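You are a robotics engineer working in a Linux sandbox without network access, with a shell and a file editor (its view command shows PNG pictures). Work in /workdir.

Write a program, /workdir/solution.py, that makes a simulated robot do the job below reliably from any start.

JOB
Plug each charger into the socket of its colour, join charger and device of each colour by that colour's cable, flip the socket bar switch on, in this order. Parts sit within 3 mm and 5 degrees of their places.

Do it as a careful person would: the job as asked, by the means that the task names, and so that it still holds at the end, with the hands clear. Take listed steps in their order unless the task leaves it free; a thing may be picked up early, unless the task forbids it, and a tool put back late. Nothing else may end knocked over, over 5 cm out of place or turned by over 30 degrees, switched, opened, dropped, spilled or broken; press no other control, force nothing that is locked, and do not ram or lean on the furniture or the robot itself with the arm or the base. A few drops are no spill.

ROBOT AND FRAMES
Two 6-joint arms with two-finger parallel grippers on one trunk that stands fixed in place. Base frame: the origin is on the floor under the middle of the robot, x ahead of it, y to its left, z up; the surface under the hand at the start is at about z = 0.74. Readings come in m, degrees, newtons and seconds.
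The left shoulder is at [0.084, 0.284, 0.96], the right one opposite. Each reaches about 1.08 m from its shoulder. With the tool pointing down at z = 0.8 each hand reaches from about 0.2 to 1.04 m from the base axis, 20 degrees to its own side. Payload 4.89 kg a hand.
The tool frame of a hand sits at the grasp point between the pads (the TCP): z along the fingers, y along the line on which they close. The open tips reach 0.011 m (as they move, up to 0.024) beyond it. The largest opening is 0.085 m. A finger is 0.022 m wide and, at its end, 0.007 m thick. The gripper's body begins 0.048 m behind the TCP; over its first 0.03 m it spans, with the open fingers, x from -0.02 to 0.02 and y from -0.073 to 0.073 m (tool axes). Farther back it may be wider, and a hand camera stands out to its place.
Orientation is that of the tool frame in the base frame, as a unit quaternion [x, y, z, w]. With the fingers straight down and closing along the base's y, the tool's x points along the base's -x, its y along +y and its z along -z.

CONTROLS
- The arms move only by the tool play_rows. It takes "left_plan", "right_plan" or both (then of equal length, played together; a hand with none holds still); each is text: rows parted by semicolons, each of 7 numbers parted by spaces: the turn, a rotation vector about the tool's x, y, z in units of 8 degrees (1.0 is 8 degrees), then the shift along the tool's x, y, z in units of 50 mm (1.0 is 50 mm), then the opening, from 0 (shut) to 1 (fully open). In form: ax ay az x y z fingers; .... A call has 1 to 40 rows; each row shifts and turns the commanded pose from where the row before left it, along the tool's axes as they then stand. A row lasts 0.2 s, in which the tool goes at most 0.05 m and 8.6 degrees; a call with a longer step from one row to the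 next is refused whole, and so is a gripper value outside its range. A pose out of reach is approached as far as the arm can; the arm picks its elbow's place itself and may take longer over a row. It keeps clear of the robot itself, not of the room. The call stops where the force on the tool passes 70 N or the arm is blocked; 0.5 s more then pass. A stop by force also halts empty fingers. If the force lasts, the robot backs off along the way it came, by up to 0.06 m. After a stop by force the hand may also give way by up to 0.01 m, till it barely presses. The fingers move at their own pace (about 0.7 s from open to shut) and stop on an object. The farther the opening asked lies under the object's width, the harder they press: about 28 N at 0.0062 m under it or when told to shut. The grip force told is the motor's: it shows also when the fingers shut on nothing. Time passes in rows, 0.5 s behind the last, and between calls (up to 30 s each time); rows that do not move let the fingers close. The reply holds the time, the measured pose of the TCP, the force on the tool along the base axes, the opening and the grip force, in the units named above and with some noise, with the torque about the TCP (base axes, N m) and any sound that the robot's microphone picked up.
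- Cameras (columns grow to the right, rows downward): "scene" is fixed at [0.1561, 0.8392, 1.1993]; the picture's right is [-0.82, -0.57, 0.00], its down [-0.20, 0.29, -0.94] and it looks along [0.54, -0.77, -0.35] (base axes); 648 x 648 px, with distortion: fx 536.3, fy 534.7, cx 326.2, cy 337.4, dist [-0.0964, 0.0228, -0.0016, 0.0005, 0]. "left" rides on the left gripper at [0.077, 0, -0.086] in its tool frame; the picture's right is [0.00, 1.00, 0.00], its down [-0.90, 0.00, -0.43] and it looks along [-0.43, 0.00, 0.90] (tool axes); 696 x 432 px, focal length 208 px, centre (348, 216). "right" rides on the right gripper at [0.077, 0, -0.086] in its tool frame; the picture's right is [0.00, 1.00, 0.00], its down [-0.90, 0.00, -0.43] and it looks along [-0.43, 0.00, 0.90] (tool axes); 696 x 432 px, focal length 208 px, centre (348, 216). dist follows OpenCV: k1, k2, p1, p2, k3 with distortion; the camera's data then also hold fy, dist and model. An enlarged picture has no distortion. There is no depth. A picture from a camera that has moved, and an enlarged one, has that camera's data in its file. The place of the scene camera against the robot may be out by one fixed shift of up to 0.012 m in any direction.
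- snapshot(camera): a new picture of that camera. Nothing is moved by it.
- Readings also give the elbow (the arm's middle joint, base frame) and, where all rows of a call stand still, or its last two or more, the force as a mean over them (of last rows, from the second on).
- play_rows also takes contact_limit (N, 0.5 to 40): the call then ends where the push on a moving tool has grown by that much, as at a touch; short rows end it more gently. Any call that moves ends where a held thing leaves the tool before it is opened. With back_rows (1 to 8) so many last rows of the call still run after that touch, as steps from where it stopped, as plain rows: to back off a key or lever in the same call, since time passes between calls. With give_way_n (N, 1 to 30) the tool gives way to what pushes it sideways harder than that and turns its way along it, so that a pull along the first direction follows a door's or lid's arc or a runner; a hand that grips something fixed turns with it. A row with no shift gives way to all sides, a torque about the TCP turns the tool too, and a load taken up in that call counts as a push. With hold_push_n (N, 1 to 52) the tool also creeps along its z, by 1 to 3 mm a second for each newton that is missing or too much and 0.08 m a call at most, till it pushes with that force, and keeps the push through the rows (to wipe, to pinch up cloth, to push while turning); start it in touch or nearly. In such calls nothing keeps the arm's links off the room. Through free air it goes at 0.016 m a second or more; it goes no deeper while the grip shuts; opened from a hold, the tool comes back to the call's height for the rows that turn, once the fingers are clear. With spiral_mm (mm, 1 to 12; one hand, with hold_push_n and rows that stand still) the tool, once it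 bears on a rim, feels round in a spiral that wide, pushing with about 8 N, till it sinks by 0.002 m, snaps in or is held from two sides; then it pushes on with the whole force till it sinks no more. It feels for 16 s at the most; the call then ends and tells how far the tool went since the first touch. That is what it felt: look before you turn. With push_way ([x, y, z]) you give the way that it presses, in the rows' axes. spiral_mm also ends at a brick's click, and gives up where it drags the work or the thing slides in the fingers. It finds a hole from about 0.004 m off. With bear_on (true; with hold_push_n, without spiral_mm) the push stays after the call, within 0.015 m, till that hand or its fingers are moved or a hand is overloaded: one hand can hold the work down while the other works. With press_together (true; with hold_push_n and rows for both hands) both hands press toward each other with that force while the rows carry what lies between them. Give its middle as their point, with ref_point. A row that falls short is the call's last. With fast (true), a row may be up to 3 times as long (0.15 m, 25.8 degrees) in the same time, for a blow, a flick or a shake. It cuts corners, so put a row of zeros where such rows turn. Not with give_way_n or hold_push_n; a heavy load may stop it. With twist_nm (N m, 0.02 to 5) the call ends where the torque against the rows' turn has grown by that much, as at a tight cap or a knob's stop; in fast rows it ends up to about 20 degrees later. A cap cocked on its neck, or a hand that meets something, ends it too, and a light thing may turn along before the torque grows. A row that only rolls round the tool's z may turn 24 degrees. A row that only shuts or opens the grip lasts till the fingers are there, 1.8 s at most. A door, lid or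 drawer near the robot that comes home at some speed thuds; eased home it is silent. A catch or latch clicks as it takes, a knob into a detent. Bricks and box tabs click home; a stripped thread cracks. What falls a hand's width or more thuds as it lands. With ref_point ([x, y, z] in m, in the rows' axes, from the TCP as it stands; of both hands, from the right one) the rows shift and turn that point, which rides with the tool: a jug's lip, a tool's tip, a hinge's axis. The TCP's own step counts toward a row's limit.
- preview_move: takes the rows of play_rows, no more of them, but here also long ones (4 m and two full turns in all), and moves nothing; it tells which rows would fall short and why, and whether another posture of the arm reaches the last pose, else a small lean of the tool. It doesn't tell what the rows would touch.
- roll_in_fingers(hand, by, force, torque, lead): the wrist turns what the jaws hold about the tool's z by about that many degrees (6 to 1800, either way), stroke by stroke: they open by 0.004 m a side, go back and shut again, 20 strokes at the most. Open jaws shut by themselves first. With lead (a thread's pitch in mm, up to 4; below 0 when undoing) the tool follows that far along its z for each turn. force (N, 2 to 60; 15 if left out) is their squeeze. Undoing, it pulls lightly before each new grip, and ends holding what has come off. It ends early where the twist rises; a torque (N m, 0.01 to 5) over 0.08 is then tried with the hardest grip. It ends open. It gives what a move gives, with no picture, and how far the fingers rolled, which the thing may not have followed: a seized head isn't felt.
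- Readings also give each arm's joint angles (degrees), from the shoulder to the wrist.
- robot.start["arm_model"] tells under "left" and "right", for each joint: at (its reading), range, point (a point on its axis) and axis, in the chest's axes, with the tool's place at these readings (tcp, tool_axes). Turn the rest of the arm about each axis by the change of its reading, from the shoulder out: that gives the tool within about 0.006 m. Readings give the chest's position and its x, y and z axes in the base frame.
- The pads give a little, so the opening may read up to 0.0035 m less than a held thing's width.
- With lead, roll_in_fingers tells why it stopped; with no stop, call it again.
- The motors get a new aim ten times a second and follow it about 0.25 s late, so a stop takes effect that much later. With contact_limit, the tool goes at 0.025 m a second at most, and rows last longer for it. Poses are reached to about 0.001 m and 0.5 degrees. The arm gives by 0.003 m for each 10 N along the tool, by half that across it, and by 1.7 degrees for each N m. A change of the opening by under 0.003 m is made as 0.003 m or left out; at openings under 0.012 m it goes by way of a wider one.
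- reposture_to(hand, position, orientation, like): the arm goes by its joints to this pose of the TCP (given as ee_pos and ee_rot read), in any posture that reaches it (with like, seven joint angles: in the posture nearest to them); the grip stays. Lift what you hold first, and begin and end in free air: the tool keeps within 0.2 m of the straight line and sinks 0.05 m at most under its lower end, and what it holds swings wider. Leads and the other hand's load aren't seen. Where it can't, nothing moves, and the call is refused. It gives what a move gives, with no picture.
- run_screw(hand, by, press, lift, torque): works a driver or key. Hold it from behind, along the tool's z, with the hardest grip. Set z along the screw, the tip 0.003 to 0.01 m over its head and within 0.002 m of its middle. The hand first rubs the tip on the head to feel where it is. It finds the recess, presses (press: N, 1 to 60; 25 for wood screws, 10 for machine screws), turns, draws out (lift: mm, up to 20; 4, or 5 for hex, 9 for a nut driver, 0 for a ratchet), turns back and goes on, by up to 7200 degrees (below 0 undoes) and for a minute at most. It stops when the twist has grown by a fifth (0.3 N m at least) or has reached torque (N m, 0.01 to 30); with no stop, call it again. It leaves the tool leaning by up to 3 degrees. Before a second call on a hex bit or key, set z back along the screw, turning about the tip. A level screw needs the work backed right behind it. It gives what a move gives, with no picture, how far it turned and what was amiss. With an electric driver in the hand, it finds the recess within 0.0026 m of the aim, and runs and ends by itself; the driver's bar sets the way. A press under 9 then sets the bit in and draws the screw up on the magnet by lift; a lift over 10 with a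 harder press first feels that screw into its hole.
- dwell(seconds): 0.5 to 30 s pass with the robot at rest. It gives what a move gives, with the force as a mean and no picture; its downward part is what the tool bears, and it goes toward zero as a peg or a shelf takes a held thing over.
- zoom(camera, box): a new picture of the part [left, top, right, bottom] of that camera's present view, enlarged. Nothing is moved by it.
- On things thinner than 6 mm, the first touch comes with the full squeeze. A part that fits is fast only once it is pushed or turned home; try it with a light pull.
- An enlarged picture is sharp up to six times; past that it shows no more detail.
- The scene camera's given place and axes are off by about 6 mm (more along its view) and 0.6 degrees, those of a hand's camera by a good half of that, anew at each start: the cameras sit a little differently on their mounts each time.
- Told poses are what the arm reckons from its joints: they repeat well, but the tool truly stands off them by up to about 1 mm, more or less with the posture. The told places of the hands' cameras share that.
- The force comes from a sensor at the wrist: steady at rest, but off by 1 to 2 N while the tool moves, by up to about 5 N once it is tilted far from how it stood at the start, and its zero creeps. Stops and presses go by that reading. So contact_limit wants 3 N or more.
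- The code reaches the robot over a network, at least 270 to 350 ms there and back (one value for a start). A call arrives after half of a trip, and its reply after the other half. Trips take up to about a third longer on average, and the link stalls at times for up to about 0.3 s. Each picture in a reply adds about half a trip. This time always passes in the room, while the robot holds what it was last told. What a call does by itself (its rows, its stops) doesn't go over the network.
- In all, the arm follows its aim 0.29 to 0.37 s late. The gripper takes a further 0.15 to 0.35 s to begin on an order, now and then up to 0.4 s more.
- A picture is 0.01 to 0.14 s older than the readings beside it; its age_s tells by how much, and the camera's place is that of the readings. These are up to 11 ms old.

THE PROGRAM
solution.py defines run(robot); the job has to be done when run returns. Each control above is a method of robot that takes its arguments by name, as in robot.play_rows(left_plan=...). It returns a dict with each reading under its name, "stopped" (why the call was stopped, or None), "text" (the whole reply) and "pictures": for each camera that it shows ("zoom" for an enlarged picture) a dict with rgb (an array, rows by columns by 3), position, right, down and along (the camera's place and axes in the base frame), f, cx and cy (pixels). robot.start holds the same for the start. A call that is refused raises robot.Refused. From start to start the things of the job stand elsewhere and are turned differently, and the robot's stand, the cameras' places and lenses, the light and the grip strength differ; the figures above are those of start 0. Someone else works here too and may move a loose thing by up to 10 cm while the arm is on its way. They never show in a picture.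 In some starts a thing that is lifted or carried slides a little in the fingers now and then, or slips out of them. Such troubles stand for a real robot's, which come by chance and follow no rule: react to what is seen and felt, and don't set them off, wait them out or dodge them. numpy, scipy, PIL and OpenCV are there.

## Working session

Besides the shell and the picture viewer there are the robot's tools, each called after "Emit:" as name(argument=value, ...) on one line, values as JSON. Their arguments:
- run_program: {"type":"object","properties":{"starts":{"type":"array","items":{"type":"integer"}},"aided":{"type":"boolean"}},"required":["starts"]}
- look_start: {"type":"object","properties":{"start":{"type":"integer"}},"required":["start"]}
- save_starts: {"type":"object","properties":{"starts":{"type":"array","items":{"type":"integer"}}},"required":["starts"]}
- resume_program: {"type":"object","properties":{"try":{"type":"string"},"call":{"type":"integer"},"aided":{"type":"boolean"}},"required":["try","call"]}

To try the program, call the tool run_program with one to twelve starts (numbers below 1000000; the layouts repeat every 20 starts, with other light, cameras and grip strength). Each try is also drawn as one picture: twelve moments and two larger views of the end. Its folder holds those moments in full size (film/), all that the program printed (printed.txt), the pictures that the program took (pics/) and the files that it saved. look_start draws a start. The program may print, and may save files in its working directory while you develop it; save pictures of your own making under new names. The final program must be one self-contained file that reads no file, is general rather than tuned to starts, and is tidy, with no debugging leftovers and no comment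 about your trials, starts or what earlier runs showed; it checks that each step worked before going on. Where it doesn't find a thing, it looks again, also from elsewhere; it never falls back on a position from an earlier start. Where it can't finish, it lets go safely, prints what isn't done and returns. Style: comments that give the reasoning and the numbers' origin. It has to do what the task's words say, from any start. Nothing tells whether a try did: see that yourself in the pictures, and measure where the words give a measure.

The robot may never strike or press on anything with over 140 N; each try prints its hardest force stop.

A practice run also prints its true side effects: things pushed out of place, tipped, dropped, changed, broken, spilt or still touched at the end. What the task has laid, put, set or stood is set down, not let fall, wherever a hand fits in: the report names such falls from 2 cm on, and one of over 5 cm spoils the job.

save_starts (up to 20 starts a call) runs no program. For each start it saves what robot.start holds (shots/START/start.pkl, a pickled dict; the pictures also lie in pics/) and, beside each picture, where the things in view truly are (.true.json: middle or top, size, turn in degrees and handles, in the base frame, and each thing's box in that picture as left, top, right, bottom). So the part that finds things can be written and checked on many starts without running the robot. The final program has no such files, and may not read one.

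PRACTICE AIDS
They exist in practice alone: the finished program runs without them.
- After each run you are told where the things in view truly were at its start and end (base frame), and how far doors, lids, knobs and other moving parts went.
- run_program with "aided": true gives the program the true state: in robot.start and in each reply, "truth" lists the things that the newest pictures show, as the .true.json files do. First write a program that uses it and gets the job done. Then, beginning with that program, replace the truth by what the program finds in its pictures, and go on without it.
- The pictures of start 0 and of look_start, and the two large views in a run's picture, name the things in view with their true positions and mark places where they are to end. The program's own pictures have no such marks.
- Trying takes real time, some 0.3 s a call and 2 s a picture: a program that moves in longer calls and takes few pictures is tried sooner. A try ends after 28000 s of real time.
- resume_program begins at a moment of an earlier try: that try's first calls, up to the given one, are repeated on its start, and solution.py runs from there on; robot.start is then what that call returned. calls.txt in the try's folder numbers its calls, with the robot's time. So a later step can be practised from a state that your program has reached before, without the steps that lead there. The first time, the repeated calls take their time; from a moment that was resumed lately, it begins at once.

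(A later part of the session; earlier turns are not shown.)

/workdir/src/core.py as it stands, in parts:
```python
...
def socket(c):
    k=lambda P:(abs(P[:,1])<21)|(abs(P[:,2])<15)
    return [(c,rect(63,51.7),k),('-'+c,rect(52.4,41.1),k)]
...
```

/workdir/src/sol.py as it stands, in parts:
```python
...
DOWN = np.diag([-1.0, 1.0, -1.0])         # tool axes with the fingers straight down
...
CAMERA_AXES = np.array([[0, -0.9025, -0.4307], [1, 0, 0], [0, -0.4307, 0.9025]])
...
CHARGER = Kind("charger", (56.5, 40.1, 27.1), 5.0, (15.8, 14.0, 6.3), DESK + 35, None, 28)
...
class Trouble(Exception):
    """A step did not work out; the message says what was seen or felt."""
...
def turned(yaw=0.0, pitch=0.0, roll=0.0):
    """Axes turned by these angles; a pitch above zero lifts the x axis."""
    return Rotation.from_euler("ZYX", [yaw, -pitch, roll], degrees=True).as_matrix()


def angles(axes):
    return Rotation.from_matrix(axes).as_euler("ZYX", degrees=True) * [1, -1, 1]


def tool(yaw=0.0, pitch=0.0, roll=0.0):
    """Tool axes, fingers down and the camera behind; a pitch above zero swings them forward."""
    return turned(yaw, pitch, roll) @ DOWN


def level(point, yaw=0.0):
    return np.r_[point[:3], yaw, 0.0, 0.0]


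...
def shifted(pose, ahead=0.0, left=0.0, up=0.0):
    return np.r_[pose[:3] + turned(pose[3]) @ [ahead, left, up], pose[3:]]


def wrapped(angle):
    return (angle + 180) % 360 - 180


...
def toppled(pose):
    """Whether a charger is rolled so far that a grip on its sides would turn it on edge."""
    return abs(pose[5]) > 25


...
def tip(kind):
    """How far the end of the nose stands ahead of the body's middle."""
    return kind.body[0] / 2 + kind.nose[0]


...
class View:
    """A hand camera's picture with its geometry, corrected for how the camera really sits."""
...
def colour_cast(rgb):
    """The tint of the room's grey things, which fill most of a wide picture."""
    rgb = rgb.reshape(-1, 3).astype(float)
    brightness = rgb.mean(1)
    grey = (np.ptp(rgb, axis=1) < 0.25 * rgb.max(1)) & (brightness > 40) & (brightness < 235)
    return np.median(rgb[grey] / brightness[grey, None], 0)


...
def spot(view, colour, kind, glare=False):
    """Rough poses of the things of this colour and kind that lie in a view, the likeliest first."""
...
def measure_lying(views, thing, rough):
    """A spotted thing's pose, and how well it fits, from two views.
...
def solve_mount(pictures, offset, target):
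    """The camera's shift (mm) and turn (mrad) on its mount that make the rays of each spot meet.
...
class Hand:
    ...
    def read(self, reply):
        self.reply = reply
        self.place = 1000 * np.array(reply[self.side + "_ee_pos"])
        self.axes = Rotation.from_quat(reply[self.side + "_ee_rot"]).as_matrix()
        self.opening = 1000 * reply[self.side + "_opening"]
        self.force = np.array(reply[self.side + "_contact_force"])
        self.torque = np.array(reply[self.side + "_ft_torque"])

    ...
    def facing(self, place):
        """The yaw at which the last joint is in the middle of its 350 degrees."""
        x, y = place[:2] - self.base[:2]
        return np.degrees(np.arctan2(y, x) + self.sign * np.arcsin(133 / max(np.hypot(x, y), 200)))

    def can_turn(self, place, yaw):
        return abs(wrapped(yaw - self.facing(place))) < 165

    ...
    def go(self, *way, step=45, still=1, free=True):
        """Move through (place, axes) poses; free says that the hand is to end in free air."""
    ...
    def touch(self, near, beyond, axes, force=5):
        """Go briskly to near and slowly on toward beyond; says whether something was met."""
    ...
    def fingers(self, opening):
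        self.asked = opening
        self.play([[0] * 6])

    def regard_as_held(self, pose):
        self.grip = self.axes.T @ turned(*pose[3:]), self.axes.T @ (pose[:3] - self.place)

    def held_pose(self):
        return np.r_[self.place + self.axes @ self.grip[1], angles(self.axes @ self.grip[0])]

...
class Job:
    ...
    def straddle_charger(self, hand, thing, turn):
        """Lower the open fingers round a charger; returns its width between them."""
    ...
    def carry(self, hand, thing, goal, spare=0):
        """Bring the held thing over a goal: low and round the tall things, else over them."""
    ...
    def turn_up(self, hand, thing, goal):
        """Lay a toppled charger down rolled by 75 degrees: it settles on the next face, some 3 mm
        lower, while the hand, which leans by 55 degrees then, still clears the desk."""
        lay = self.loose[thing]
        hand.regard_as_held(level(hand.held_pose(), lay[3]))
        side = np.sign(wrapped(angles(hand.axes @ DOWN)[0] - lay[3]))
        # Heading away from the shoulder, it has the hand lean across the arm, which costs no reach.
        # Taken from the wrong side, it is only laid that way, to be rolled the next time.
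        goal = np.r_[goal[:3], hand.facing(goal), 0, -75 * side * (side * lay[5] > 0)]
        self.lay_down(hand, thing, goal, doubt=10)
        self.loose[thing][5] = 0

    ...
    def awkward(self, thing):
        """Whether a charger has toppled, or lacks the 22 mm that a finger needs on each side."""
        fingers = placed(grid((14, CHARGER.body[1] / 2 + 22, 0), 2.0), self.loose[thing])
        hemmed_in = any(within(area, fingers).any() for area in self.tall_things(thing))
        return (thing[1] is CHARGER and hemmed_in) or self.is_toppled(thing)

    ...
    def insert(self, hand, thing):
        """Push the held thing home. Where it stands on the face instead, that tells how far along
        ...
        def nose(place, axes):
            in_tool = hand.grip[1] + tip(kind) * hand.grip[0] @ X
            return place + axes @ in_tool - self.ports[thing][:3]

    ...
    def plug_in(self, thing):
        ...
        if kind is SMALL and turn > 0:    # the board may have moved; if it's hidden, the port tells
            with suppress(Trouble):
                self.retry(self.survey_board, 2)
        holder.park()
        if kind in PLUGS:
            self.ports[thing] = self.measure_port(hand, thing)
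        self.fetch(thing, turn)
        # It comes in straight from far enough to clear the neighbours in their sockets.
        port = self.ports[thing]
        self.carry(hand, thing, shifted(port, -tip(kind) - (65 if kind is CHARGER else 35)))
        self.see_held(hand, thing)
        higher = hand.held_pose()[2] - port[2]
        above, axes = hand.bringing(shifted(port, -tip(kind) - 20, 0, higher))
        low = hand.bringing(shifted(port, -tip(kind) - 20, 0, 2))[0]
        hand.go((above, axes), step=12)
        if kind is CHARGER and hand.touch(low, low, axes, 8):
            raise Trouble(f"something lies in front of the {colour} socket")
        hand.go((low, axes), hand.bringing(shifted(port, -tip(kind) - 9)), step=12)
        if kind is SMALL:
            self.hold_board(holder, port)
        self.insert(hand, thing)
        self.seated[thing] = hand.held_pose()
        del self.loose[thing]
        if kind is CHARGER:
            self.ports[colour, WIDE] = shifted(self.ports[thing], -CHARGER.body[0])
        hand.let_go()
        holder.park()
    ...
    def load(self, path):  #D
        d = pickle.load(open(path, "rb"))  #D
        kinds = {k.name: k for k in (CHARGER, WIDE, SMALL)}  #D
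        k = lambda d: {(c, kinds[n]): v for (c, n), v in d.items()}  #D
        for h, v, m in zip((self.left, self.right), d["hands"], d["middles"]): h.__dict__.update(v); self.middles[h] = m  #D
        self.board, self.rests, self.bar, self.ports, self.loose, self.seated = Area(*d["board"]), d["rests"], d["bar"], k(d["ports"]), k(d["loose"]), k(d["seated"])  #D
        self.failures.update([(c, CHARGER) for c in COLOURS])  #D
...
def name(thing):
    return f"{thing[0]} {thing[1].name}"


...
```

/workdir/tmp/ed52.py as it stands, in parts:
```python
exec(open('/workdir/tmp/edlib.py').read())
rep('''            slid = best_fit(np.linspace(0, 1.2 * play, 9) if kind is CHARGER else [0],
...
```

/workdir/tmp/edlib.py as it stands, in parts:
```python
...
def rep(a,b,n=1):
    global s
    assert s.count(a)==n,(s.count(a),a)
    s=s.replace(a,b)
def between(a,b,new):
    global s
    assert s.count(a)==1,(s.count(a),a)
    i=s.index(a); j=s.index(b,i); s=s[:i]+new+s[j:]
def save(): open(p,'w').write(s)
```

View /workdir/tmp/chk.png

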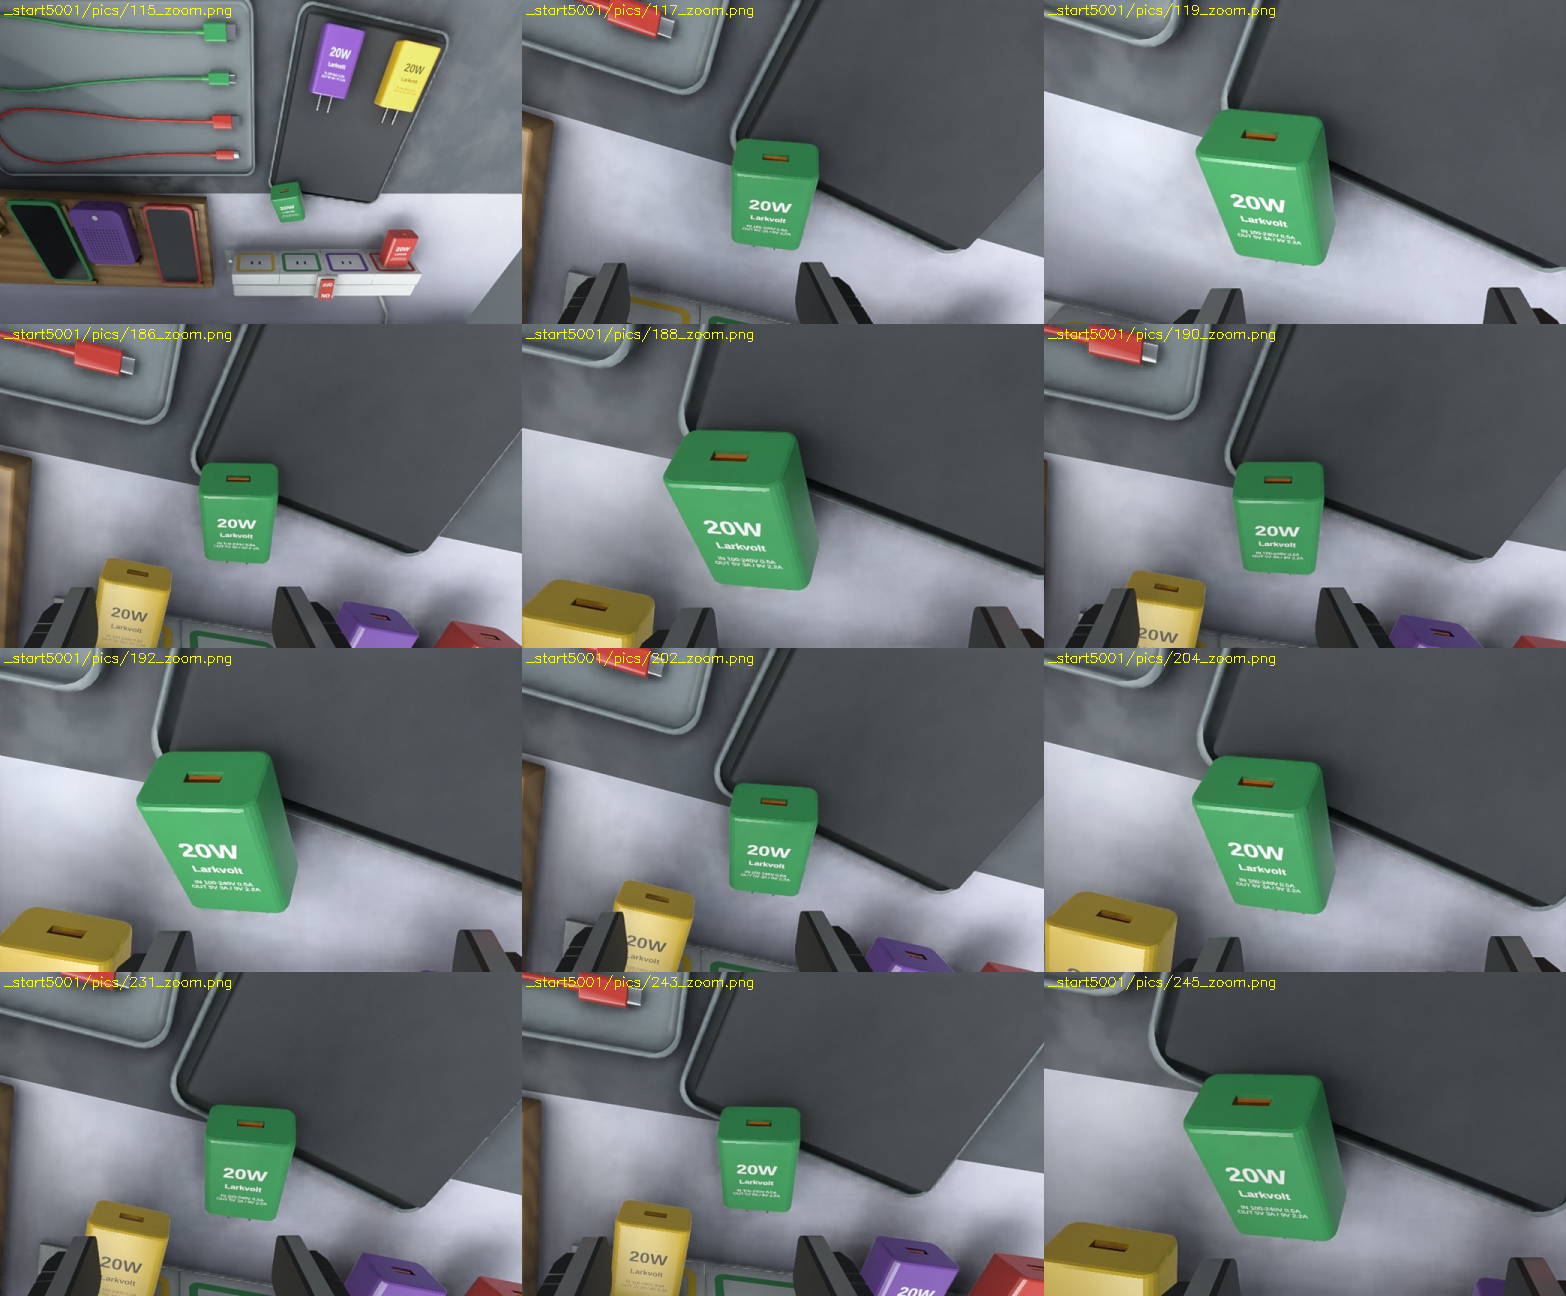

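```bash
cd /workdir && cat tmp/held4402.py; cat tmp/edlib.py; cat build.py; sed -n 1160,1178p tmp/f.py; sed -n 1,60p tmp/mess.py
```

```text
import sys,json,cv2,numpy as np,importlib.util
sp=importlib.util.spec_from_file_location('s','/workdir/src/final_041.py'); s=importlib.util.module_from_spec(sp); sp.loader.exec_module(s)
globals().update(vars(s))
np.set_printoptions(precision=1,suppress=True)
def view(n,d='runs/041_start4402/pics/'):
    p=json.load(open(d+n+'_zoom.json')); p['rgb']=cv2.imread(d+n+'_zoom.png')[...,::-1].copy()
    v=View(p,np.zeros(3),np.zeros(6),np.ones(3))
    axes=v.axes@CAMERA_AXES.T; return v,v.eye-axes@CAMERA,axes
parts=shape('green',CHARGER,True); play=.6*27.1
grip=(DOWN.T,np.array([0,0,13.]))
for n in '082','087','096','105':
    v,place,axes=view(n)
    pose=np.r_[place+axes@grip[1],angles(axes@grip[0])]
    def best_fit(sinks,pitches):
        poses=[pose+[0,0,-k,0,p,0] for k in sinks for p in pitches]
        slides=grid((play+1,0,0),play/16)@turned(pose[3]).T
        return fit([v],parts,search([v],parts,poses,slides,band=6),[3,1,3,1,4,0],2)
    a=best_fit([0],[0]); b=best_fit(np.linspace(0,1.2*play,9),range(-30,31,5))
    print(n,place,angles(axes@DOWN),'plain',a[0]-pose,round(a[1],2),'slid',b[0]-pose,round(b[1],2))
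    if n in('082','087'): grip=axes.T@turned(*a[0][3:]),axes.T@(a[0][:3]-place)
print('-- second pick as reference')
grip=(DOWN.T,np.array([0,0,13.]))
for n in '149','154','082','087','096','105':
    v,place,axes=view(n)
    pose=np.r_[place+axes@grip[1],angles(axes@grip[0])]
    a=best_fit([0],[0]); b=best_fit(np.linspace(0,1.2*play,9),range(-30,31,5))
    print(n,place,angles(axes@DOWN),'plain',a[0]-pose,round(a[1],2),'slid',b[0]-pose,round(b[1],2))
    if n=='149':
        a=max(a,b,key=lambda q:q[1]); grip=axes.T@turned(*a[0][3:]),axes.T@(a[0][:3]-place)
import time
print('-- wider')
for n in '096','105':
    v,place,axes=view(n)
    pose=np.r_[place+axes@grip[1],angles(axes@grip[0])]
    for lim in 30,45,60:
        t=time.time(); b=best_fit(np.linspace(0,1.2*play,9),range(-lim,lim+1,5)); print(n,lim,b[0]-pose,round(b[1],2),round(time.time()-t,1))
    for p in range(-55,-5,5):
        b=best_fit(np.linspace(0,1.2*play,9),[p]); print('    ',p,b[0]-pose,round(b[1],2))
p='/workdir/src/sol.py'; s=open(p).read()
def rep(a,b,n=1):
    global s
    assert s.count(a)==n,(s.count(a),a)
    s=s.replace(a,b)
def between(a,b,new):
    global s
    assert s.count(a)==1,(s.count(a),a)
    i=s.index(a); j=s.index(b,i); s=s[:i]+new+s[j:]
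def save(): open(p,'w').write(s)
"""build.py debug [RESUME] [STOP_AFTER] | final"""
import re,sys
s=open('/workdir/src/sol.py').read()
if sys.argv[1]=='debug':
    if len(sys.argv)>2: s=s.replace('RESUME, STOP_AFTER = None, 99','RESUME, STOP_AFTER = %r, %s'%(None if sys.argv[2]=='-' else sys.argv[2],sys.argv[3] if len(sys.argv)>3 else 99))
else:
    s=''.join(l for l in s.splitlines(True) if not l.rstrip().endswith('#D'))
    s=re.sub(r',\s*tag=("[^"]*"|None)','',s); s=re.sub(r'\(tag="[^"]*"\)','()',s)
    assert 'tag' not in s and 'pickle' not in s
open(sys.argv[-1] if sys.argv[-1].endswith('.py') and len(sys.argv)>2 else '/workdir/solution.py','w').write(s)
compile(s,'solution.py','exec')
        return thing[1] is CHARGER and toppled(self.loose[thing])

    def awkward(self, thing):
        """Whether a charger has toppled, or lacks the 22 mm that a finger needs on each side."""
        fingers = placed(grid((14, CHARGER.body[1] / 2 + 22, 0), 2.0), self.loose[thing])
        hemmed_in = any(within(area, fingers).any() for area in self.tall_things(thing))
        return (thing[1] is CHARGER and hemmed_in) or self.is_toppled(thing)

    def fetch(self, thing, turn):
        """Get a thing into the hand that plugs it in. One that this hand can't take as it needs
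        to is first moved to a clear place."""
        plugger = self.plugger(thing)
        for _ in range(7):
            if thing not in self.loose or not (plugger.can_take(self.loose[thing])
                                               or self.other(plugger).can_take(self.loose[thing])):
                self.seek(thing)
            hand = plugger if plugger.can_take(self.loose[thing]) else self.other(plugger)
            if not hand.can_take(self.loose[thing]):
                raise Trouble(f"the {name(thing)} lies out of reach")
s=open('/workdir/solution.py').read()
hook='''        self.get_bearings()
        rng = np.random.default_rng(int(abs(self.left.mount[0]) * 1e4))
        thing, hand, n = (COLOURS[rng.integers(4)], CHARGER), self.left, 1 + rng.integers(2)
        way = rng.choice([-1, 1])
        print("===== MESS", name(thing), n, way)
        try:
          for k in range(n):
            self.loose[thing][5] = 90
            goal = self.clear_place(hand, thing)
            self.loose[thing][5] = 0
            hand.asked = 62
            for _ in range(4):
                if self.locate(hand, thing): break
            self.loose[thing][5] = wrapped(self.loose[thing][5] + 180) if k else way * (179.9 - abs(self.loose[thing][5]))
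            self.pick(hand, thing, 0, False)
            self.turn_up(hand, thing, goal)
        except Trouble as t:
            print("   trouble:", t); self.recover(thing)
        self.failures[thing] = 1
'''
assert s.count('        self.get_bearings()\n')==1
s=s.replace('        self.get_bearings()\n',hook)
open('/workdir/solution.py','w').write(s)
```

```bash
cd /workdir && cat > tmp/lie5001.py <<'EOF'
import sys,json,cv2,numpy as np,importlib.util
sp=importlib.util.spec_from_file_location('s','/workdir/src/final_047.py'); s=importlib.util.module_from_spec(sp); sp.loader.exec_module(s)
globals().update(vars(s))
np.set_printoptions(precision=1,suppress=True)
d='runs/047_start5001/pics/'
def pic(n):
    p=json.load(open(d+n+'_zoom.json')); p['rgb']=cv2.imread(d+n+'_zoom.png')[...,::-1].copy(); return p
cal=[pic(n) for n in '030 033 035 038 040 043 045'.split()]
v=View(cal[0],np.zeros(3),np.zeros(6),None); axes=v.axes@CAMERA_AXES.T
target=v.eye+axes@(250*np.array([-0.3,0,0.954])); print(target)
mount=solve_mount(cal,np.zeros(3),target); print(mount)
cast=colour_cast(pic('002')['rgb'])
for a,b in ('117','119'),('186','188'),('190','192'),('202','204'),('219','221'),('231','233'),('243','245'):
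    vs=[View(pic(n),np.zeros(3),mount,cast) for n in (a,b)]
    f=spot(vs[0],'green',CHARGER); print(a,f[0],end=' ')
    pose,sup=measure_lying(vs,('green',CHARGER),f[0]); print(pose,round(sup,2))
EOF
python3 tmp/lie5001.py; grep -n "def straddle_charger" -B28 -A24 src/sol.py | cut -c1-140
```

```text
[681.2 194.  763.6]
[-2.3  0.9  3.3 -1.   5.8  2.4]
117 [717.5 238.6 754.3  10.3   0.    0. ] [715.5 234.4 767.3  19.7 -24.7  12.4] 0.97
186 [719.9 239.  752.6  11.3   0.    0. ] [716.5 235.2 767.3  19.3 -24.8  12.6] 0.98
190 [719.8 239.1 753.1  11.2   0.    0. ] [716.2 235.1 767.7  19.1 -25.1  12.2] 0.98
202 [720.4 239.5 754.7   8.8   0.    0. ] [718.4 235.5 767.2  18.2 -24.6  12.2] 0.97
219 [723.7 238.8 753.1   9.6   0.    0. ] [720.5 235.8 766.9  16.9 -24.3  12. ] 0.98
231 [725.  240.6 754.9   7.2   0.    0. ] [722.9 236.8 767.2  16.3 -24.1  12.2] 0.97
243 [726.9 240.2 753.    8.4   0.    0. ] [725.9 240.  754.3   6.2   7.9   4.7] 0.45
1021-            views.append(hand.look(guess[:3] + corners(abs(parts[0].vertices).max(0) + doubt), tag="port"))
1022-        pose = search(views, parts, [guess], grid(doubt, 1.0 if kind is CHARGER else 0.5))
1023-        pose, support = fit(views, parts, pose, [3, 3, 3, 0, 0, 1], 1, tag="port")
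1024-        if support < 0.5:
1025-            raise Trouble(f"the opening for the {name(thing)} is not to be seen")
1026-        return level(pose, guess[3])
1027-
1028-    # Handling.
1029-
1030-    def pick(self, hand, thing, turn, squarely):
1031-        """Grip a thing. Unless it has to sit squarely, a plug may be caught by two opposite edges,
1032-        and then seems up to 2.4 mm wider; wide and small plugs differ by 3.5 mm."""
1033-        pose = np.r_[self.loose[thing][:4], slant(self.loose[thing])]
1034-        if thing[1] is CHARGER:
1035-            width = self.straddle_charger(hand, thing, turn)
1036-        else:
1037-            # A round plug's roll is hard to see, so at every other go a slight one counts as none.
1038-            pose[5] *= turn % 2 or abs(pose[5]) > 16
1039-            width = self.straddle_plug(hand, thing, turn, pose[5] * squarely)
1040-        hand.fingers(0)
1041-        print("   closed", hand.opening, hand.place, angles(hand.axes @ DOWN))  #D
1042-        if not -1.6 < hand.opening - width < (1.0 if squarely else 2.6):
1043-            raise Trouble(f"the fingers closed to {hand.opening:.1f} mm on the {name(thing)}")
1044-        across = hand.axes[:, 1]          # the pads centre it along this line
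1045-        pose[:3] -= across * ((pose[:3] - hand.place) @ across)
1046-        hand.width = width
1047-        hand.regard_as_held(pose)
1048-
1049:    def straddle_charger(self, hand, thing, turn):
1050-        """Lower the open fingers round a charger; returns its width between them."""
1051-        pose, (length, width, _) = self.loose[thing], CHARGER.body
1052-        # By its upper two thirds: the fingertips then stay clear of the tray.
1053-        axes, height, hand.asked = tool(pose[3]), 13, width + (18, 12)[turn % 2]
1054-        if self.awkward(thing):
1055-            # End to end then. To turn it up, the hand starts leaning toward the side of the print.
1056-            lean = 20 * np.sign(pose[5]) * toppled(pose)
1057-            side = max((1, -1), key=lambda side: (
1058-                hand.can_turn(pose, pose[3] + 90 * side), side * lean,
1059-                -abs(wrapped(pose[3] + 90 * side - hand.facing(pose)))))
1060-            axes, width, hand.asked = tool(pose[3] + 90 * side, abs(lean)), length, length + 12
1061-            # This far open, the fingertips reach 18 mm past the TCP; they stay 2 mm off the prongs.
1062-            height = 20 + abs(axes[:, 2] @ turned(*pose[3:]))[1:] @ CHARGER.nose[1:] / 2
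1063-        place = pose[:3] - height * axes[:, 2]
1064-        hand.go((place + 32 * Z, axes), step=25)
1065-        if hand.touch(place, place, axes, 8) and hand.place[2] > place[2] + 3:
1066-            raise Trouble(f"a finger met something beside the {name(thing)}")
1067-        return width
1068-
1069-    def straddle_plug(self, hand, thing, turn, roll):
1070-        """The same for a plug, rolled with it where its twisted cable holds it aslant.
1071-
1072-        The pads are nearly as long as its body, so they keep 3 mm back from the front. The
1073-        fingertips feel for the floor and stay just over it, to take as much of it as they can."""
```

```bash
cd /workdir && grep -n "lying" src/sol.py | head -20; grep -h "fit .* lying\|fit .* slanted" runs/046_start4402/printed.txt | head; grep -n "locate\|  #D" src/sol.py | wc -l; sed -n '/def locate/,/def measure_port/p' src/sol.py; sed -n '/def work/,$p' src/sol.py; ls runs | sed 's/_.*//' | sort -u | tr '\n' ' '
```

```text
107:    """Pitch and roll of a lying thing. A few degrees are the pictures' noise, and count as none."""
529:def measure_lying(views, thing, rough):
540:    pose, support = fit(views, parts, pose, [5, 5, 3, 5, 3, 3], 3, tag="lying")
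863:        self.loose = {}                   # thing: where it was last seen lying
948:    def lying(self, view, thing):
962:            if thing not in self.seated and (found := self.lying(view, thing)):
986:            return hand.look(pose[:3] + corners([spread, spread, 0]), tag="lying")
989:        found = self.lying(first, thing) or self.lying(hand.look(tag="around"), thing)
1000:        pose, support = measure_lying(views, thing, pose)
1417:            covers = any(within(lane, lying)
1418:                         for other, lying in self.loose.items() if other[0] != colour)
   fit 29 lying [745.2 225.4 776.    1.6  -1.1   0.3] 0.85
   fit 35 lying [743.1 305.1 776.3   1.3  -0.1  -0.3] 0.87
   fit 41 lying [650.2 223.2 775.8   1.5  -0.    1.5] 0.88
   fit 47 lying [647.7 302.9 777.1   1.5   0.1   1.5] 0.88
   fit 54 lying [704.1  92.9 748.   89.9   0.4  -2.6] 0.85
   fit 54 slanted [704.1  92.7 748.   90.    1.  -13.3] 0.76
   fit 60 lying [ 619.3 -278.6  746.6   89.9    0.1   -2.2] 0.98
   fit 66 lying [619.3  91.2 746.7  90.    0.3   0.7] 0.98
   fit 72 lying [580.   92.7 748.2  89.9   1.3  -5.8] 0.80
   fit 72 slanted [580.1  92.9 747.8  89.9   1.8  -6.4] 0.79
76
    def locate(self, hand, thing):
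        """Measure a loose thing from both sides. Says False if it lies elsewhere than thought."""
        guess, kind = self.loose[thing], thing[1]

        def look_from(pose, side, spread):
            up = 92 if kind in PLUGS else 100     # it shows above the fingers, at 0.2 mm a pixel
            hand.travel(shifted(pose, 0, side, up)[:3], tool(guess[3]))
            return hand.look(pose[:3] + corners([spread, spread, 0]), tag="lying")

        first = look_from(guess, -30, kind.body[0] + 22)
        found = self.lying(first, thing) or self.lying(hand.look(tag="around"), thing)
        if not found:
            print("   not there", name(thing))  #D
            self.seek(thing)
            return False
        pose = self.loose[thing] = min(found, key=lambda pose: distance(pose, guess))
        if not (first.shows(pose[:3] + corners([tip(kind), tip(kind), 0]))
                and abs(wrapped(pose[3] - guess[3])) < 25 and hand.can_take(pose)):
            print("   elsewhere", name(thing), pose)  #D
            return False
        views = [first, look_from(pose, 30, tip(kind) + 12)]
        pose, support = measure_lying(views, thing, pose)
        if support <= 0.5:
            return False
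        # A charger's outline is the same upside down, but then its port would not take the plug.
        if kind is CHARGER and (self.failures[thing] or toppled(pose)):
            if toppled(pose):
                views = [look_from(pose, -110 * np.sin(np.radians(pose[5])), tip(kind))]
            if not any(lettered(view, thing[0], pose) for view in views):
                pose[5] = wrapped(pose[5] + 180)
        self.loose[thing] = pose
        return hand.can_take(pose)

    def measure_port(self, hand, thing):
    def work(self):
        t = self.left.reply["t"]  #D
        if t > 0: self.load(RESUME or sorted(glob.glob("/workdir/runs/*/state_%.1f.pkl" % t))[-1]); self.get_bearings = lambda: None  #D
        self.get_bearings()
        while len(self.seated) < len(THINGS):
            self.dump()  #D
            if len(self.seated) >= STOP_AFTER: return  #D
            if self.next_thing()[1] is CHARGER:   # it or its neighbours may have been moved
                self.note_loose(self.overlook(self.left, 0))
            thing = self.next_thing()
            try:
                self.plug_in(thing)
            except Trouble as trouble:
                print(f"A go at the {name(thing)} failed: {trouble}.")
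                self.recover(thing)
                self.failures[thing] += 1
                if self.failures[thing] >= 7:
                    raise
            if len(self.seated) == len(THINGS):
                self.inspect()
        self.dump()  #D
        self.retry(self.switch_on)


THINGS = [(colour, kind) for kind in (CHARGER, WIDE, SMALL) for colour in COLOURS]


def name(thing):
    return f"{thing[0]} {thing[1].name}"


def run(robot):
    job = Job(robot)
    try:
        job.work()
    except (Trouble, robot.Refused) as trouble:
        undone = [name(thing) for thing in THINGS if thing not in job.seated]
        print(f"Stopped: {trouble}. Not done: {', '.join(undone + ['switch'])}.")
    finally:  #D
        pickle.dump(LOG, open("log.pkl", "wb"))  #D
    for hand in job.left, job.right:
        with suppress(Trouble):
            hand.park()
    print("END", job.switched_on, len(job.seated), max(job.left.reply["t"], job.right.reply["t"]), dict((name(k), v) for k, v in job.failures.items()), "\n" + "." * 2330)  #D
002 003 004 005 006 007 008 009 010 011 012 013 014 015 016 017 018 019 020 021 022 023 024 025 026 027 028 029 030 031 032 033 034 035 036 037 038 039 040 041 042 043 044 045 046 047 
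```

```bash
cd /workdir && for f in tmp/lab4.py tmp/st4.py; do echo "== $f"; cat $f; done
```

```text
== tmp/lab4.py
import sys,glob,re,pickle,time,numpy as np,cv2
sys.path.insert(0,'/workdir/src')
from sol import *
def V(l): return View(l['pic'],l['offset'],l['mount'],l['cast'])
f=lambda p,q:'%s %.2f'%(np.rint(p).astype(int),q)
for d in sorted(glob.glob('/workdir/runs/02[4789]_*')):
    try: L=pickle.load(open(d+'/log.pkl','rb'))
    except Exception as e: continue
    cur=None
    for line in open(d+'/printed.txt'):
        m=re.match(r'===== (\w+) (\w+)',line)
        if m: cur=m.groups()
        m=re.match(r'\s+fit (\d+) lying \[(.*)\] ([\d.]+)',line)
        if m and cur[1]=='charger':
            n=int(m[1]); pose=np.array(m[2].split(),float); s=float(m[3])
            if s>=0.76 or ('103' in d and n>85): continue
            a,b=V(L[n-2]),V(L[n-1]); parts=shape(cur[0],CHARGER)
            found=spot(a,cur[0],CHARGER) or spot(a,cur[0],CHARGER,True)
            if not found: print(d[-12:],n,'none'); continue
            p0=min(found,key=lambda p:distance(p,pose))
            sight=(p0[:3]-a.eye)/(a.eye[2]-p0[2])
            p1=search([b],parts,[p0],grid([26],1.0)*sight)
            p2,s2=fit([a,b],parts,p1,[5,5,3,5,3,3],3)
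            t=time.time()
            slants=[p0+[0,0,0,0,*sl] for sl in grid((36,90),18.0)]
            shifts=(grid([28],2.0)*sight+grid((4,4,0),2.0)[:,None]).reshape(-1,3)
            p3=search([a,b],parts,slants,shifts,band=6)
            p4,s4=fit([a,b],parts,p3,[5,5,3,5,8,8],3)
            print(d[-12:],n,s,'spot',np.rint(p0[:4]).astype(int),'z%.0f'%p1[2],f(p2,s2),'->',f(p4,s4),'%.1fs'%(time.time()-t))
== tmp/st4.py
import glob,re,numpy as np
T={'red':775,'purple':785,'green':775,'yellow':782}; R=[]
def nums(l): return [float(x) for x in re.search(r'\[([^\]]*)\]',l).group(1).split()]
for d in sorted(glob.glob('/workdir/runs/02[34]_*')):
    for b in open(d+'/printed.txt').read().split('=====')[1:]:
        h=b.split()
        if h[1]!='small' or h[3]!='0': continue
        L=b.splitlines()
        try:
            port=nums([l for l in L if ' port ' in l][0])[2]-T[h[0]]
            ly=nums([l for l in L if ' lying ' in l][-1])[2]
            fl=[float(l.split()[2]) for l in L if 'floor at' in l]
            tips=[l for l in L if ' tip ' in l]; snap=[l for l in tips if 'True' in l][0]
            goes=sum(' tip t' in l for l in tips)
            faces=[float(l.split()[2]) for l in L if 'face at' in l]
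            if len(fl)==1 and abs(fl[0])<3.2: R.append((port,ly-748,ly+fl[0]-748,goes,h[4]=='left',sum(faces),nums(tips[0])[0]))
        except IndexError: pass
R=np.array(R); np.set_printoptions(precision=2,suppress=True)
print(len(R),'port,lying,floor,goes,left,faces,first touch\nmean',R.mean(0),'\nsd',R.std(0)); print(np.corrcoef(R.T))
for name,e in ('port-lying',R[:,0]-R[:,1]),('port',R[:,0]),('port-floor',R[:,0]-R[:,2]):
    print(name,'%.2f %.2f'%(e.mean(),e.std()),' first-go',e[R[:,3]==1].mean().round(2),e[R[:,3]==1].std().round(2),' later',np.sort(e[R[:,3]>1]))
```

```bash
cd /workdir && cat > tmp/st5.py <<'EOF'
import glob,re,numpy as np
np.set_printoptions(precision=1,suppress=True,linewidth=160)
R=[];odd=[]
for d in sorted(glob.glob('/workdir/runs/0[234]*')):
    for b in open(d+'/printed.txt').read().split('=====')[1:]:
        h=b.split()
        if len(h)<4 or h[1]!='charger': continue
        L=b.splitlines(); last=None
        for l in L:
            m=re.match(r'\s+fit (\d+) (lying|slanted|toppled|\w+) \[(.*)\] ([\d.]+)',l)
            if m and m[2] not in('held','port','slot'):
                p=np.r_[np.array(m[3].split(),float),float(m[4])]
                if m[2]=='lying' or last is None or p[6]>last[6]+.05: last=p
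            if 'closed' in l and 'fingers' not in l and last is not None:
                o=float(l.split()[1]); R.append(np.r_[last,o])
                if abs(last[4:6]).max()>2.9 or (abs(o-40.1)>.5 and abs(o-56.5)>.6): odd.append((d[-14:],h[0],h[3],np.r_[last,o]))
                last=None
R=np.array(R); print(len(R)); flat=R[abs(R[:,4:6]).max(1)<6]
print('sd',flat[:,4:6].std(0),'mean',flat[:,4:6].mean(0),np.percentile(abs(flat[:,4:6]),[90,99,100],axis=0))
for o in odd: print(*o)
EOF
python3 tmp/st5.py; grep -n "def dump" -A22 src/sol.py | cut -c1-200
```

```text
335
sd [0.5 1. ] mean [-0.3  0.7] [[0.9 1.7]
 [1.9 3. ]
 [4.4 3.9]]
ns/024_start42 purple left [823.7 286.1 763.7   9.4 -25.7   0.6   0.9  40. ]
ns/024_start42 purple left [828.3 272.2 767.5   0.8  39.3   2.6   0.9  40. ]
ns/024_start50 purple left [717.  202.3 776.4  -1.7  -0.4   0.6   1.    0. ]
ns/027_start69 yellow left [632.8 354.6 775.4  -3.9  -0.1  -3.    1.   39.9]
ns/028_start87 yellow left [606.4 363.  777.4 -12.9  -1.1  -3.8   0.9  40. ]
ns/028_start88 yellow left [643.2 354.5 776.3  -3.1  -0.1   1.2   0.9   0. ]
ns/028_start98 purple left [713.9 229.1 776.7  -8.8  -0.    1.    1.    0. ]
s/029_start103 yellow left [646.9 168.2 771.1   2.2  -4.4  -3.5   0.5  26.7]
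s/029_start103 yellow left [647.  176.2 770.9   0.9  -4.1  -3.9   0.5  27.2]
s/029_start107 yellow left [606.2 364.  776.8 -12.6  -0.3   1.3   0.9   0. ]
s/029_start109 green left [723.4 269.5 775.6  -3.5  -0.7   0.9   1.   55.9]
s/030_start103 yellow left [650.2 161.  760.1   3.4   0.8 -89.6   0.9  56. ]
s/031_start105 purple left [401.2 213.4 759.2  20.8  -0.5 -89.1   0.8  56.1]
s/031_start105 purple left [388.7 208.8 759.3  66.6   0.4 -89.3   0.9  56.1]
s/031_start110 green left [675.2 413.2 753.5 -42.2  -0.4   0.4   1.   55.9]
s/031_start110 green left [727.9 464.9 759.4 -51.4  -0.3 -89.6   0.9  55.9]
ns/031_start47 yellow left [501.6 431.1 761.  -33.4  -0.  -89.7   1.   56.1]
ns/031_start53 green left [669.8 499.7 760.1 -52.1  -0.9 -89.9   0.9  56. ]
ns/031_start61 red left [656.5 469.1 759.9 -21.7  -0.3 -89.5   1.   55.9]
ns/031_start87 yellow left [613.9 504.4 760.3 -59.1  -1.4 -89.2   0.9  56.1]
ns/031_start87 yellow left [588.8 538.4 760.5 -54.5  -0.9 -89.4   0.9  56.1]
ns/031_start87 yellow left [585.2 541.1 760.1 -54.5  -0.9 -89.4   0.9  56.1]
ns/031_start87 yellow left [587.9 541.3 760.3 -55.3  -1.4 -89.3   0.8  56.1]
ns/031_start98 green left [578.1 241.7 760.2  -2.1   0.3 -89.8   1.   56.2]
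s/032_start105 green left [596.4 482.  760.3  25.5   0.4 -89.6   0.9  56.1]
s/032_start118 red left [732.2 509.2 753.3  19.8  -0.2   1.    0.9   0. ]
s/032_start118 red left [739.3 453.6 753.1   2.9   0.    0.8   0.9  55.9]
s/032_start118 red left [685.8 519.7 759.6  26.8   0.7 -89.6   1.   55.9]
ns/032_start42 red left [703.7 440.1 759.1   8.7   0.3 -89.7   1.   56. ]
ns/032_start65 red left [539.4 483.1 759.3  19.5  -0.1 -89.4   0.9  56. ]
ns/032_start74 yellow left [644.  481.3 763.1  15.7  -0.  -89.    0.8  56.1]
ns/032_start87 purple left [481.5 241.7 759.1  -2.8  -0.8 -89.3   0.9  56.1]
1481:    def dump(self):  #D
1482-        t = max(self.left.reply["t"], self.right.reply["t"])  #D
1483-        k = lambda d: {(c, kind.name): v for (c, kind), v in d.items()}  #D
1484-        hands = [dict(mount=h.mount, offsets=h.offsets, cast=h.cast, parked=h.parked, asked=h.asked) for h in (self.left, self.right)]  #D
1485-        pickle.dump(dict(hands=hands, middles=[self.middles[h] for h in (self.left, self.right)], board=tuple(self.board), rests=self.rests, bar=self.bar, ports=k(self.ports), loose=k(self.loose)
1486-#D
1487-    def load(self, path):  #D
1488-        d = pickle.load(open(path, "rb"))  #D
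1489-        kinds = {k.name: k for k in (CHARGER, WIDE, SMALL)}  #D
1490-        k = lambda d: {(c, kinds[n]): v for (c, n), v in d.items()}  #D
1491-        for h, v, m in zip((self.left, self.right), d["hands"], d["middles"]): h.__dict__.update(v); self.middles[h] = m  #D
1492-        self.board, self.rests, self.bar, self.ports, self.loose, self.seated = Area(*d["board"]), d["rests"], d["bar"], k(d["ports"]), k(d["loose"]), k(d["seated"])  #D
1493-        self.failures.update([(c, CHARGER) for c in COLOURS])  #D
1494-#D
1495-    def work(self):
1496-        t = self.left.reply["t"]  #D
1497-        if t > 0: self.load(RESUME or sorted(glob.glob("/workdir/runs/*/state_%.1f.pkl" % t))[-1]); self.get_bearings = lambda: None  #D
1498-        self.get_bearings()
1499-        while len(self.seated) < len(THINGS):
1500-            self.dump()  #D
1501-            if len(self.seated) >= STOP_AFTER: return  #D
1502-            if self.next_thing()[1] is CHARGER:   # it or its neighbours may have been moved
1503-                self.note_loose(self.overlook(self.left, 0))
```

```bash
cd /workdir && cat > tmp/ed53.py <<'EOF'
exec(open('/workdir/tmp/edlib.py').read())
rep('''        if thing[1] is CHARGER:
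            width = self.straddle_charger(hand, thing, turn)
''','''        if thing[1] is CHARGER:
            # A charger's slant is seen to a degree or two, so at every other go any slant counts.
            pose[4:] = self.loose[thing][4:] if turn % 2 else pose[4:]
            width = self.straddle_charger(hand, thing, turn, *pose[4:])
''')
between('''    def straddle_charger(self, hand, thing, turn):''','''    def straddle_plug''','''    def straddle_charger(self, hand, thing, turn, pitch, roll):
        """Lower the open fingers round a charger; returns its width between them.

        The pads hold too well to straighten one that lies aslant, as on the tray's rim, so they
        are set flat to its faces."""
        pose, (length, width, _) = self.loose[thing], CHARGER.body
        # By its upper two thirds: the fingertips then stay clear of the tray. The hand follows only
        # part of its pitch, to keep off the bar; the rest is made up for at the socket.
        axes = turned(pose[3], pitch, roll) @ tool(0, -0.4 * pitch)
        height, hand.asked = 13, width + (18, 12)[turn % 2]
        if self.awkward(thing):
            # End to end then. To turn it up, the hand starts leaning toward the side of the print.
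            lean = 20 * np.sign(pose[5]) * toppled(pose)
            side = max((1, -1), key=lambda side: (
                hand.can_turn(pose, pose[3] + 90 * side), side * lean,
                -abs(wrapped(pose[3] + 90 * side - hand.facing(pose)))))
            axes = turned(pose[3], pitch) @ tool(90 * side, abs(lean))
            width, hand.asked = length, length + 12
            # This far open, the fingertips reach 18 mm past the TCP; they stay 2 mm off the prongs.
            height = 20 + abs(axes[:, 2] @ turned(*pose[3:]))[1:] @ CHARGER.nose[1:] / 2
        place = pose[:3] - height * axes[:, 2]
        hand.go((place - 32 * axes[:, 2], axes), step=25)
        if hand.touch(place, place, axes, 8) and hand.place[2] > place[2] + 3:
            raise Trouble(f"a finger met something beside the {name(thing)}")
        return width

''')
rep('''        hand.regard_as_held(level(hand.held_pose(), lay[3]))
''','''        hand.regard_as_held(np.r_[hand.held_pose()[:5], 0])
''')
save()
EOF
python3 tmp/ed53.py && cat > tmp/drop.py <<'EOF'
# practice-only hook: each charger is let fall once near the tray's rim
s=open('/workdir/solution.py').read()
a='''        port = self.ports[thing]
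        self.carry(hand, thing, shifted(port, -tip(kind) - (65 if kind is CHARGER else 35)))
'''
assert s.count(a)==1
s=s.replace(a,'''        port = self.ports[thing]
        if kind is CHARGER and thing not in DROPPED:
            DROPPED.add(thing)
            rng = np.random.default_rng(int(abs(hand.mount[0]) * 1e4) + len(DROPPED))
            spot_ = shifted(port, -rng.uniform(70, 125), rng.uniform(-8, 8)) + [0, 0, 0, rng.uniform(-12, 12), 0, 0]
            self.carry(hand, thing, spot_)
            print("   DROP", name(thing), hand.held_pose())
            hand.grip = None
            hand.fingers(50)
            raise Trouble("practice drop")
'''+a.split('\n',1)[1])
s=s.replace('def name(thing):','DROPPED = set()\n\n\ndef name(thing):')
open('/workdir/solution.py','w').write(s)
EOF
python3 build.py debug - 4 && python3 tmp/drop.py && python3 -m py_compile solution.py && python3 - <<'EOF'
import sys; sys.path.insert(0,'/workdir/src')
from sol import *
np.set_printoptions(precision=2,suppress=True)
p=np.array([0,0,0,19.7,-24.7,12.4])
axes=turned(*p[3:])@tool(0,-0.4*p[4]); print(angles(axes@DOWN), axes[:,1], turned(*p[3:])[:,1], angles(DOWN@axes.T@turned(*p[3:])))
axes=turned(p[3],p[4])@tool(90,0); print(angles(axes@DOWN), axes[:,1], turned(*p[3:])[:,0])
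EOF
```

```text
[ 17.51 -15.04  11.65] [-0.24  0.95  0.2 ] [-0.24  0.95  0.2 ] [-0.   -9.88  0.  ]
[109.7  -0.   24.7] [-0.86 -0.31  0.42] [ 0.86  0.31 -0.42]
```

Emit:
run_program(starts=[5001,42,43,44,45,46,47,50,51,54,55,58])

```text
start 5001: the program ran to its end; ended at 483 s after 248 calls; force stops 0; side effects: none; picture: runs/048_start5001/film.png
truly, at the start (base frame, m): red charger middle [0.669, 0.333, 0.775], turned 171.0 degrees; green charger middle [0.657, 0.254, 0.775], turned 171.0 degrees; yellow charger middle [0.575, 0.348, 0.775], turned 171.0 degrees; purple charger middle [0.563, 0.269, 0.775], turned 171.0 degrees; red cable middle [0.634, -0.02, 0.746]; red wide plug middle [0.614, 0.144, 0.748], turned 91.0 degrees; red small plug middle [0.654, 0.143, 0.748], turned 88.0 degrees; green cable middle [0.55, -0.02, 0.746]; green wide plug middle [0.53, 0.144, 0.748], turned 91.0 degrees; green small plug middle [0.57, 0.143, 0.748], turned 87.0 degrees; yellow cable middle [0.634, -0.39, 0.746]; yellow wide plug middle [0.614, -0.226, 0.748], turned 91.0 degrees; yellow small plug middle [0.654, -0.227, 0.748], turned 89.0 degrees; purple cable middle [0.55, -0.39, 0.746]; purple wide plug middle [0.53, -0.226, 0.748], turned 91.0 degrees; purple small plug middle [0.57, -0.227, 0.748], turned 89.0 degrees
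truly, at the end (base frame, m): red charger middle [0.795, 0.412, 0.782], turned 80.0 degrees; green charger middle [0.795, 0.26, 0.782], turned -58.0 degrees; yellow charger middle [0.795, 0.184, 0.781], turned 31.0 degrees; purple charger middle [0.795, 0.336, 0.782], turned -50.0 degrees; red cable middle [0.634, -0.02, 0.746]; red wide plug middle [0.614, 0.144, 0.748], turned 117.0 degrees; red small plug middle [0.654, 0.143, 0.748], turned 108.0 degrees; green cable middle [0.55, -0.02, 0.746]; green wide plug middle [0.53, 0.144, 0.748], turned 119.0 degrees; green small plug middle [0.57, 0.143, 0.748], turned 108.0 degrees; yellow cable middle [0.634, -0.39, 0.746]; yellow wide plug middle [0.614, -0.226, 0.748], turned 91.0 degrees; yellow small plug middle [0.654, -0.227, 0.748], turned 89.0 degrees; purple cable middle [0.55, -0.39, 0.746]; purple wide plug middle [0.53, -0.226, 0.748], turned 91.0 degrees; purple small plug middle [0.57, -0.227, 0.748], turned 89.0 degrees
[-0.3 -1.9 -0.1]
   missed left [ 330.  420. 1010.] [-1.1  1.1 -6. ]
END False 4 483.1 {'red charger': 1, 'green charger': 1, 'yellow charger': 1, 'purple charger': 1} 
..........................................................................................................................................................................................................................................................................................................................................................................................................................................................................................................................................................................................................................................................................................................................................................................................................................................................................................................................................................................................................................................................................................................................................................................................................................................................................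................................................................................................................................................................................................................................................................................................................................................................................................................................................................................................................................................................................................................................................................................................................................................................................................................................................................................................................................................................................................................................................................................................................................................

start 42: the program ran to its end; ended at 442 s after 224 calls; force stops 0; side effects: none; picture: runs/048_start42/film.png
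truly, at the start (base frame, m): red charger middle [0.752, 0.306, 0.775], turned -179.0 degrees; green charger middle [0.754, 0.226, 0.775], turned -179.0 degrees; yellow charger middle [0.657, 0.303, 0.775], turned -179.0 degrees; purple charger middle [0.659, 0.223, 0.775], turned -179.0 degrees; red cable middle [0.684, -0.07, 0.746]; red wide plug middle [0.664, 0.094, 0.748], turned 91.0 degrees; red small plug middle [0.704, 0.093, 0.748], turned 88.0 degrees; green cable middle [0.6, -0.07, 0.746]; green wide plug middle [0.58, 0.094, 0.748], turned 91.0 degrees; green small plug middle [0.62, 0.093, 0.748], turned 87.0 degrees; yellow cable middle [0.684, -0.44, 0.746]; yellow wide plug middle [0.664, -0.276, 0.748], turned 91.0 degrees; yellow small plug middle [0.704, -0.277, 0.748], turned 89.0 degrees; purple cable middle [0.6, -0.44, 0.746]; purple wide plug middle [0.58, -0.276, 0.748], turned 91.0 degrees; purple small plug middle [0.62, -0.277, 0.748], turned 89.0 degrees
truly, at the end (base frame, m): red charger middle [0.845, 0.362, 0.781], turned -14.0 degrees; green charger middle [0.845, 0.21, 0.782], turned -171.0 degrees; yellow charger middle [0.844, 0.134, 0.783], turned -169.0 degrees; purple charger middle [0.845, 0.286, 0.782], turned -79.0 degrees; red cable middle [0.684, -0.07, 0.746]; red wide plug middle [0.664, 0.094, 0.748], turned 108.0 degrees; red small plug middle [0.704, 0.093, 0.748], turned 102.0 degrees; green cable middle [0.6, -0.07, 0.746]; green wide plug middle [0.58, 0.094, 0.748], turned 113.0 degrees; green small plug middle [0.62, 0.093, 0.748], turned 104.0 degrees; yellow cable middle [0.684, -0.44, 0.746]; yellow wide plug middle [0.664, -0.276, 0.748], turned 91.0 degrees; yellow small plug middle [0.704,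 -0.277, 0.748], turned 89.0 degrees; purple cable middle [0.6, -0.44, 0.746]; purple wide plug middle [0.58, -0.276, 0.748], turned 91.0 degrees; purple small plug middle [0.62, -0.277, 0.748], turned 89.0 degrees
[-0.  -2.3  0.5]
   missed left [ 330.  420. 1010.] [-0.4  3.8 -6.9]
END False 4 442.1 {'green charger': 1, 'red charger': 1, 'purple charger': 1, 'yellow charger': 1} 
................................................................................................................................................................................................................................................................................................................................................................................................................................................................................................................................................................................................................................................................................................................................................................................................................................................................................................................................................................................................................................................................................................................................................................................................................................................................................................................................................................................................................................................................................................................................................................................................................................................................................................................................................................................................................................................................................................................................................................................................................................................................................................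..........................................................................................................................................................................................................................................................................................................................

start 43: the program ran to its end; ended at 407 s after 212 calls; force stops 0; side effects: none; picture: runs/048_start43/film.png
truly, at the start (base frame, m): red charger middle [0.664, 0.311, 0.775], turned -179.0 degrees; green charger middle [0.666, 0.231, 0.775], turned -179.0 degrees; yellow charger middle [0.569, 0.31, 0.775], turned -179.0 degrees; purple charger middle [0.571, 0.23, 0.775], turned -179.0 degrees; red cable middle [0.634, -0.07, 0.746]; red wide plug middle [0.614, 0.094, 0.748], turned 91.0 degrees; red small plug middle [0.654, 0.093, 0.748], turned 88.0 degrees; green cable middle [0.55, -0.07, 0.746]; green wide plug middle [0.53, 0.094, 0.748], turned 91.0 degrees; green small plug middle [0.57, 0.093, 0.748], turned 87.0 degrees; yellow cable middle [0.634, -0.44, 0.746]; yellow wide plug middle [0.614, -0.276, 0.748], turned 91.0 degrees; yellow small plug middle [0.654, -0.277, 0.748], turned 89.0 degrees; purple cable middle [0.55, -0.44, 0.746]; purple wide plug middle [0.53, -0.276, 0.748], turned 91.0 degrees; purple small plug middle [0.57, -0.277, 0.748], turned 89.0 degrees
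truly, at the end (base frame, m): red charger middle [0.795, 0.362, 0.782], turned -68.0 degrees; green charger middle [0.794, 0.21, 0.78], turned 2.0 degrees; yellow charger middle [0.795, 0.134, 0.781], turned 8.0 degrees; purple charger middle [0.795, 0.286, 0.781], turned 17.0 degrees; red cable middle [0.634, -0.07, 0.746]; red wide plug middle [0.614, 0.094, 0.748], turned 91.0 degrees; red small plug middle [0.654, 0.093, 0.748], turned 88.0 degrees; green cable middle [0.55, -0.07, 0.746]; green wide plug middle [0.53, 0.094, 0.748], turned 91.0 degrees; green small plug middle [0.57, 0.093, 0.748], turned 87.0 degrees; yellow cable middle [0.634, -0.44, 0.746]; yellow wide plug middle [0.614, -0.276, 0.748], turned 91.0 degrees; yellow small plug middle [0.654, -0.277, 0.748], turned 89.0 degrees; purple cable middle [0.55, -0.44, 0.746]; purple wide plug middle [0.53, -0.276, 0.748], turned 91.0 degrees; purple small plug middle [0.57, -0.277, 0.748], turned 89.0 degrees
[ 0.2 -1.1  0.2]
   missed left [ 330.  420. 1010.] [-0.8  1.3 -6.4]
END False 4 406.9 {'green charger': 1, 'red charger': 1, 'purple charger': 1, 'yellow charger': 2} 
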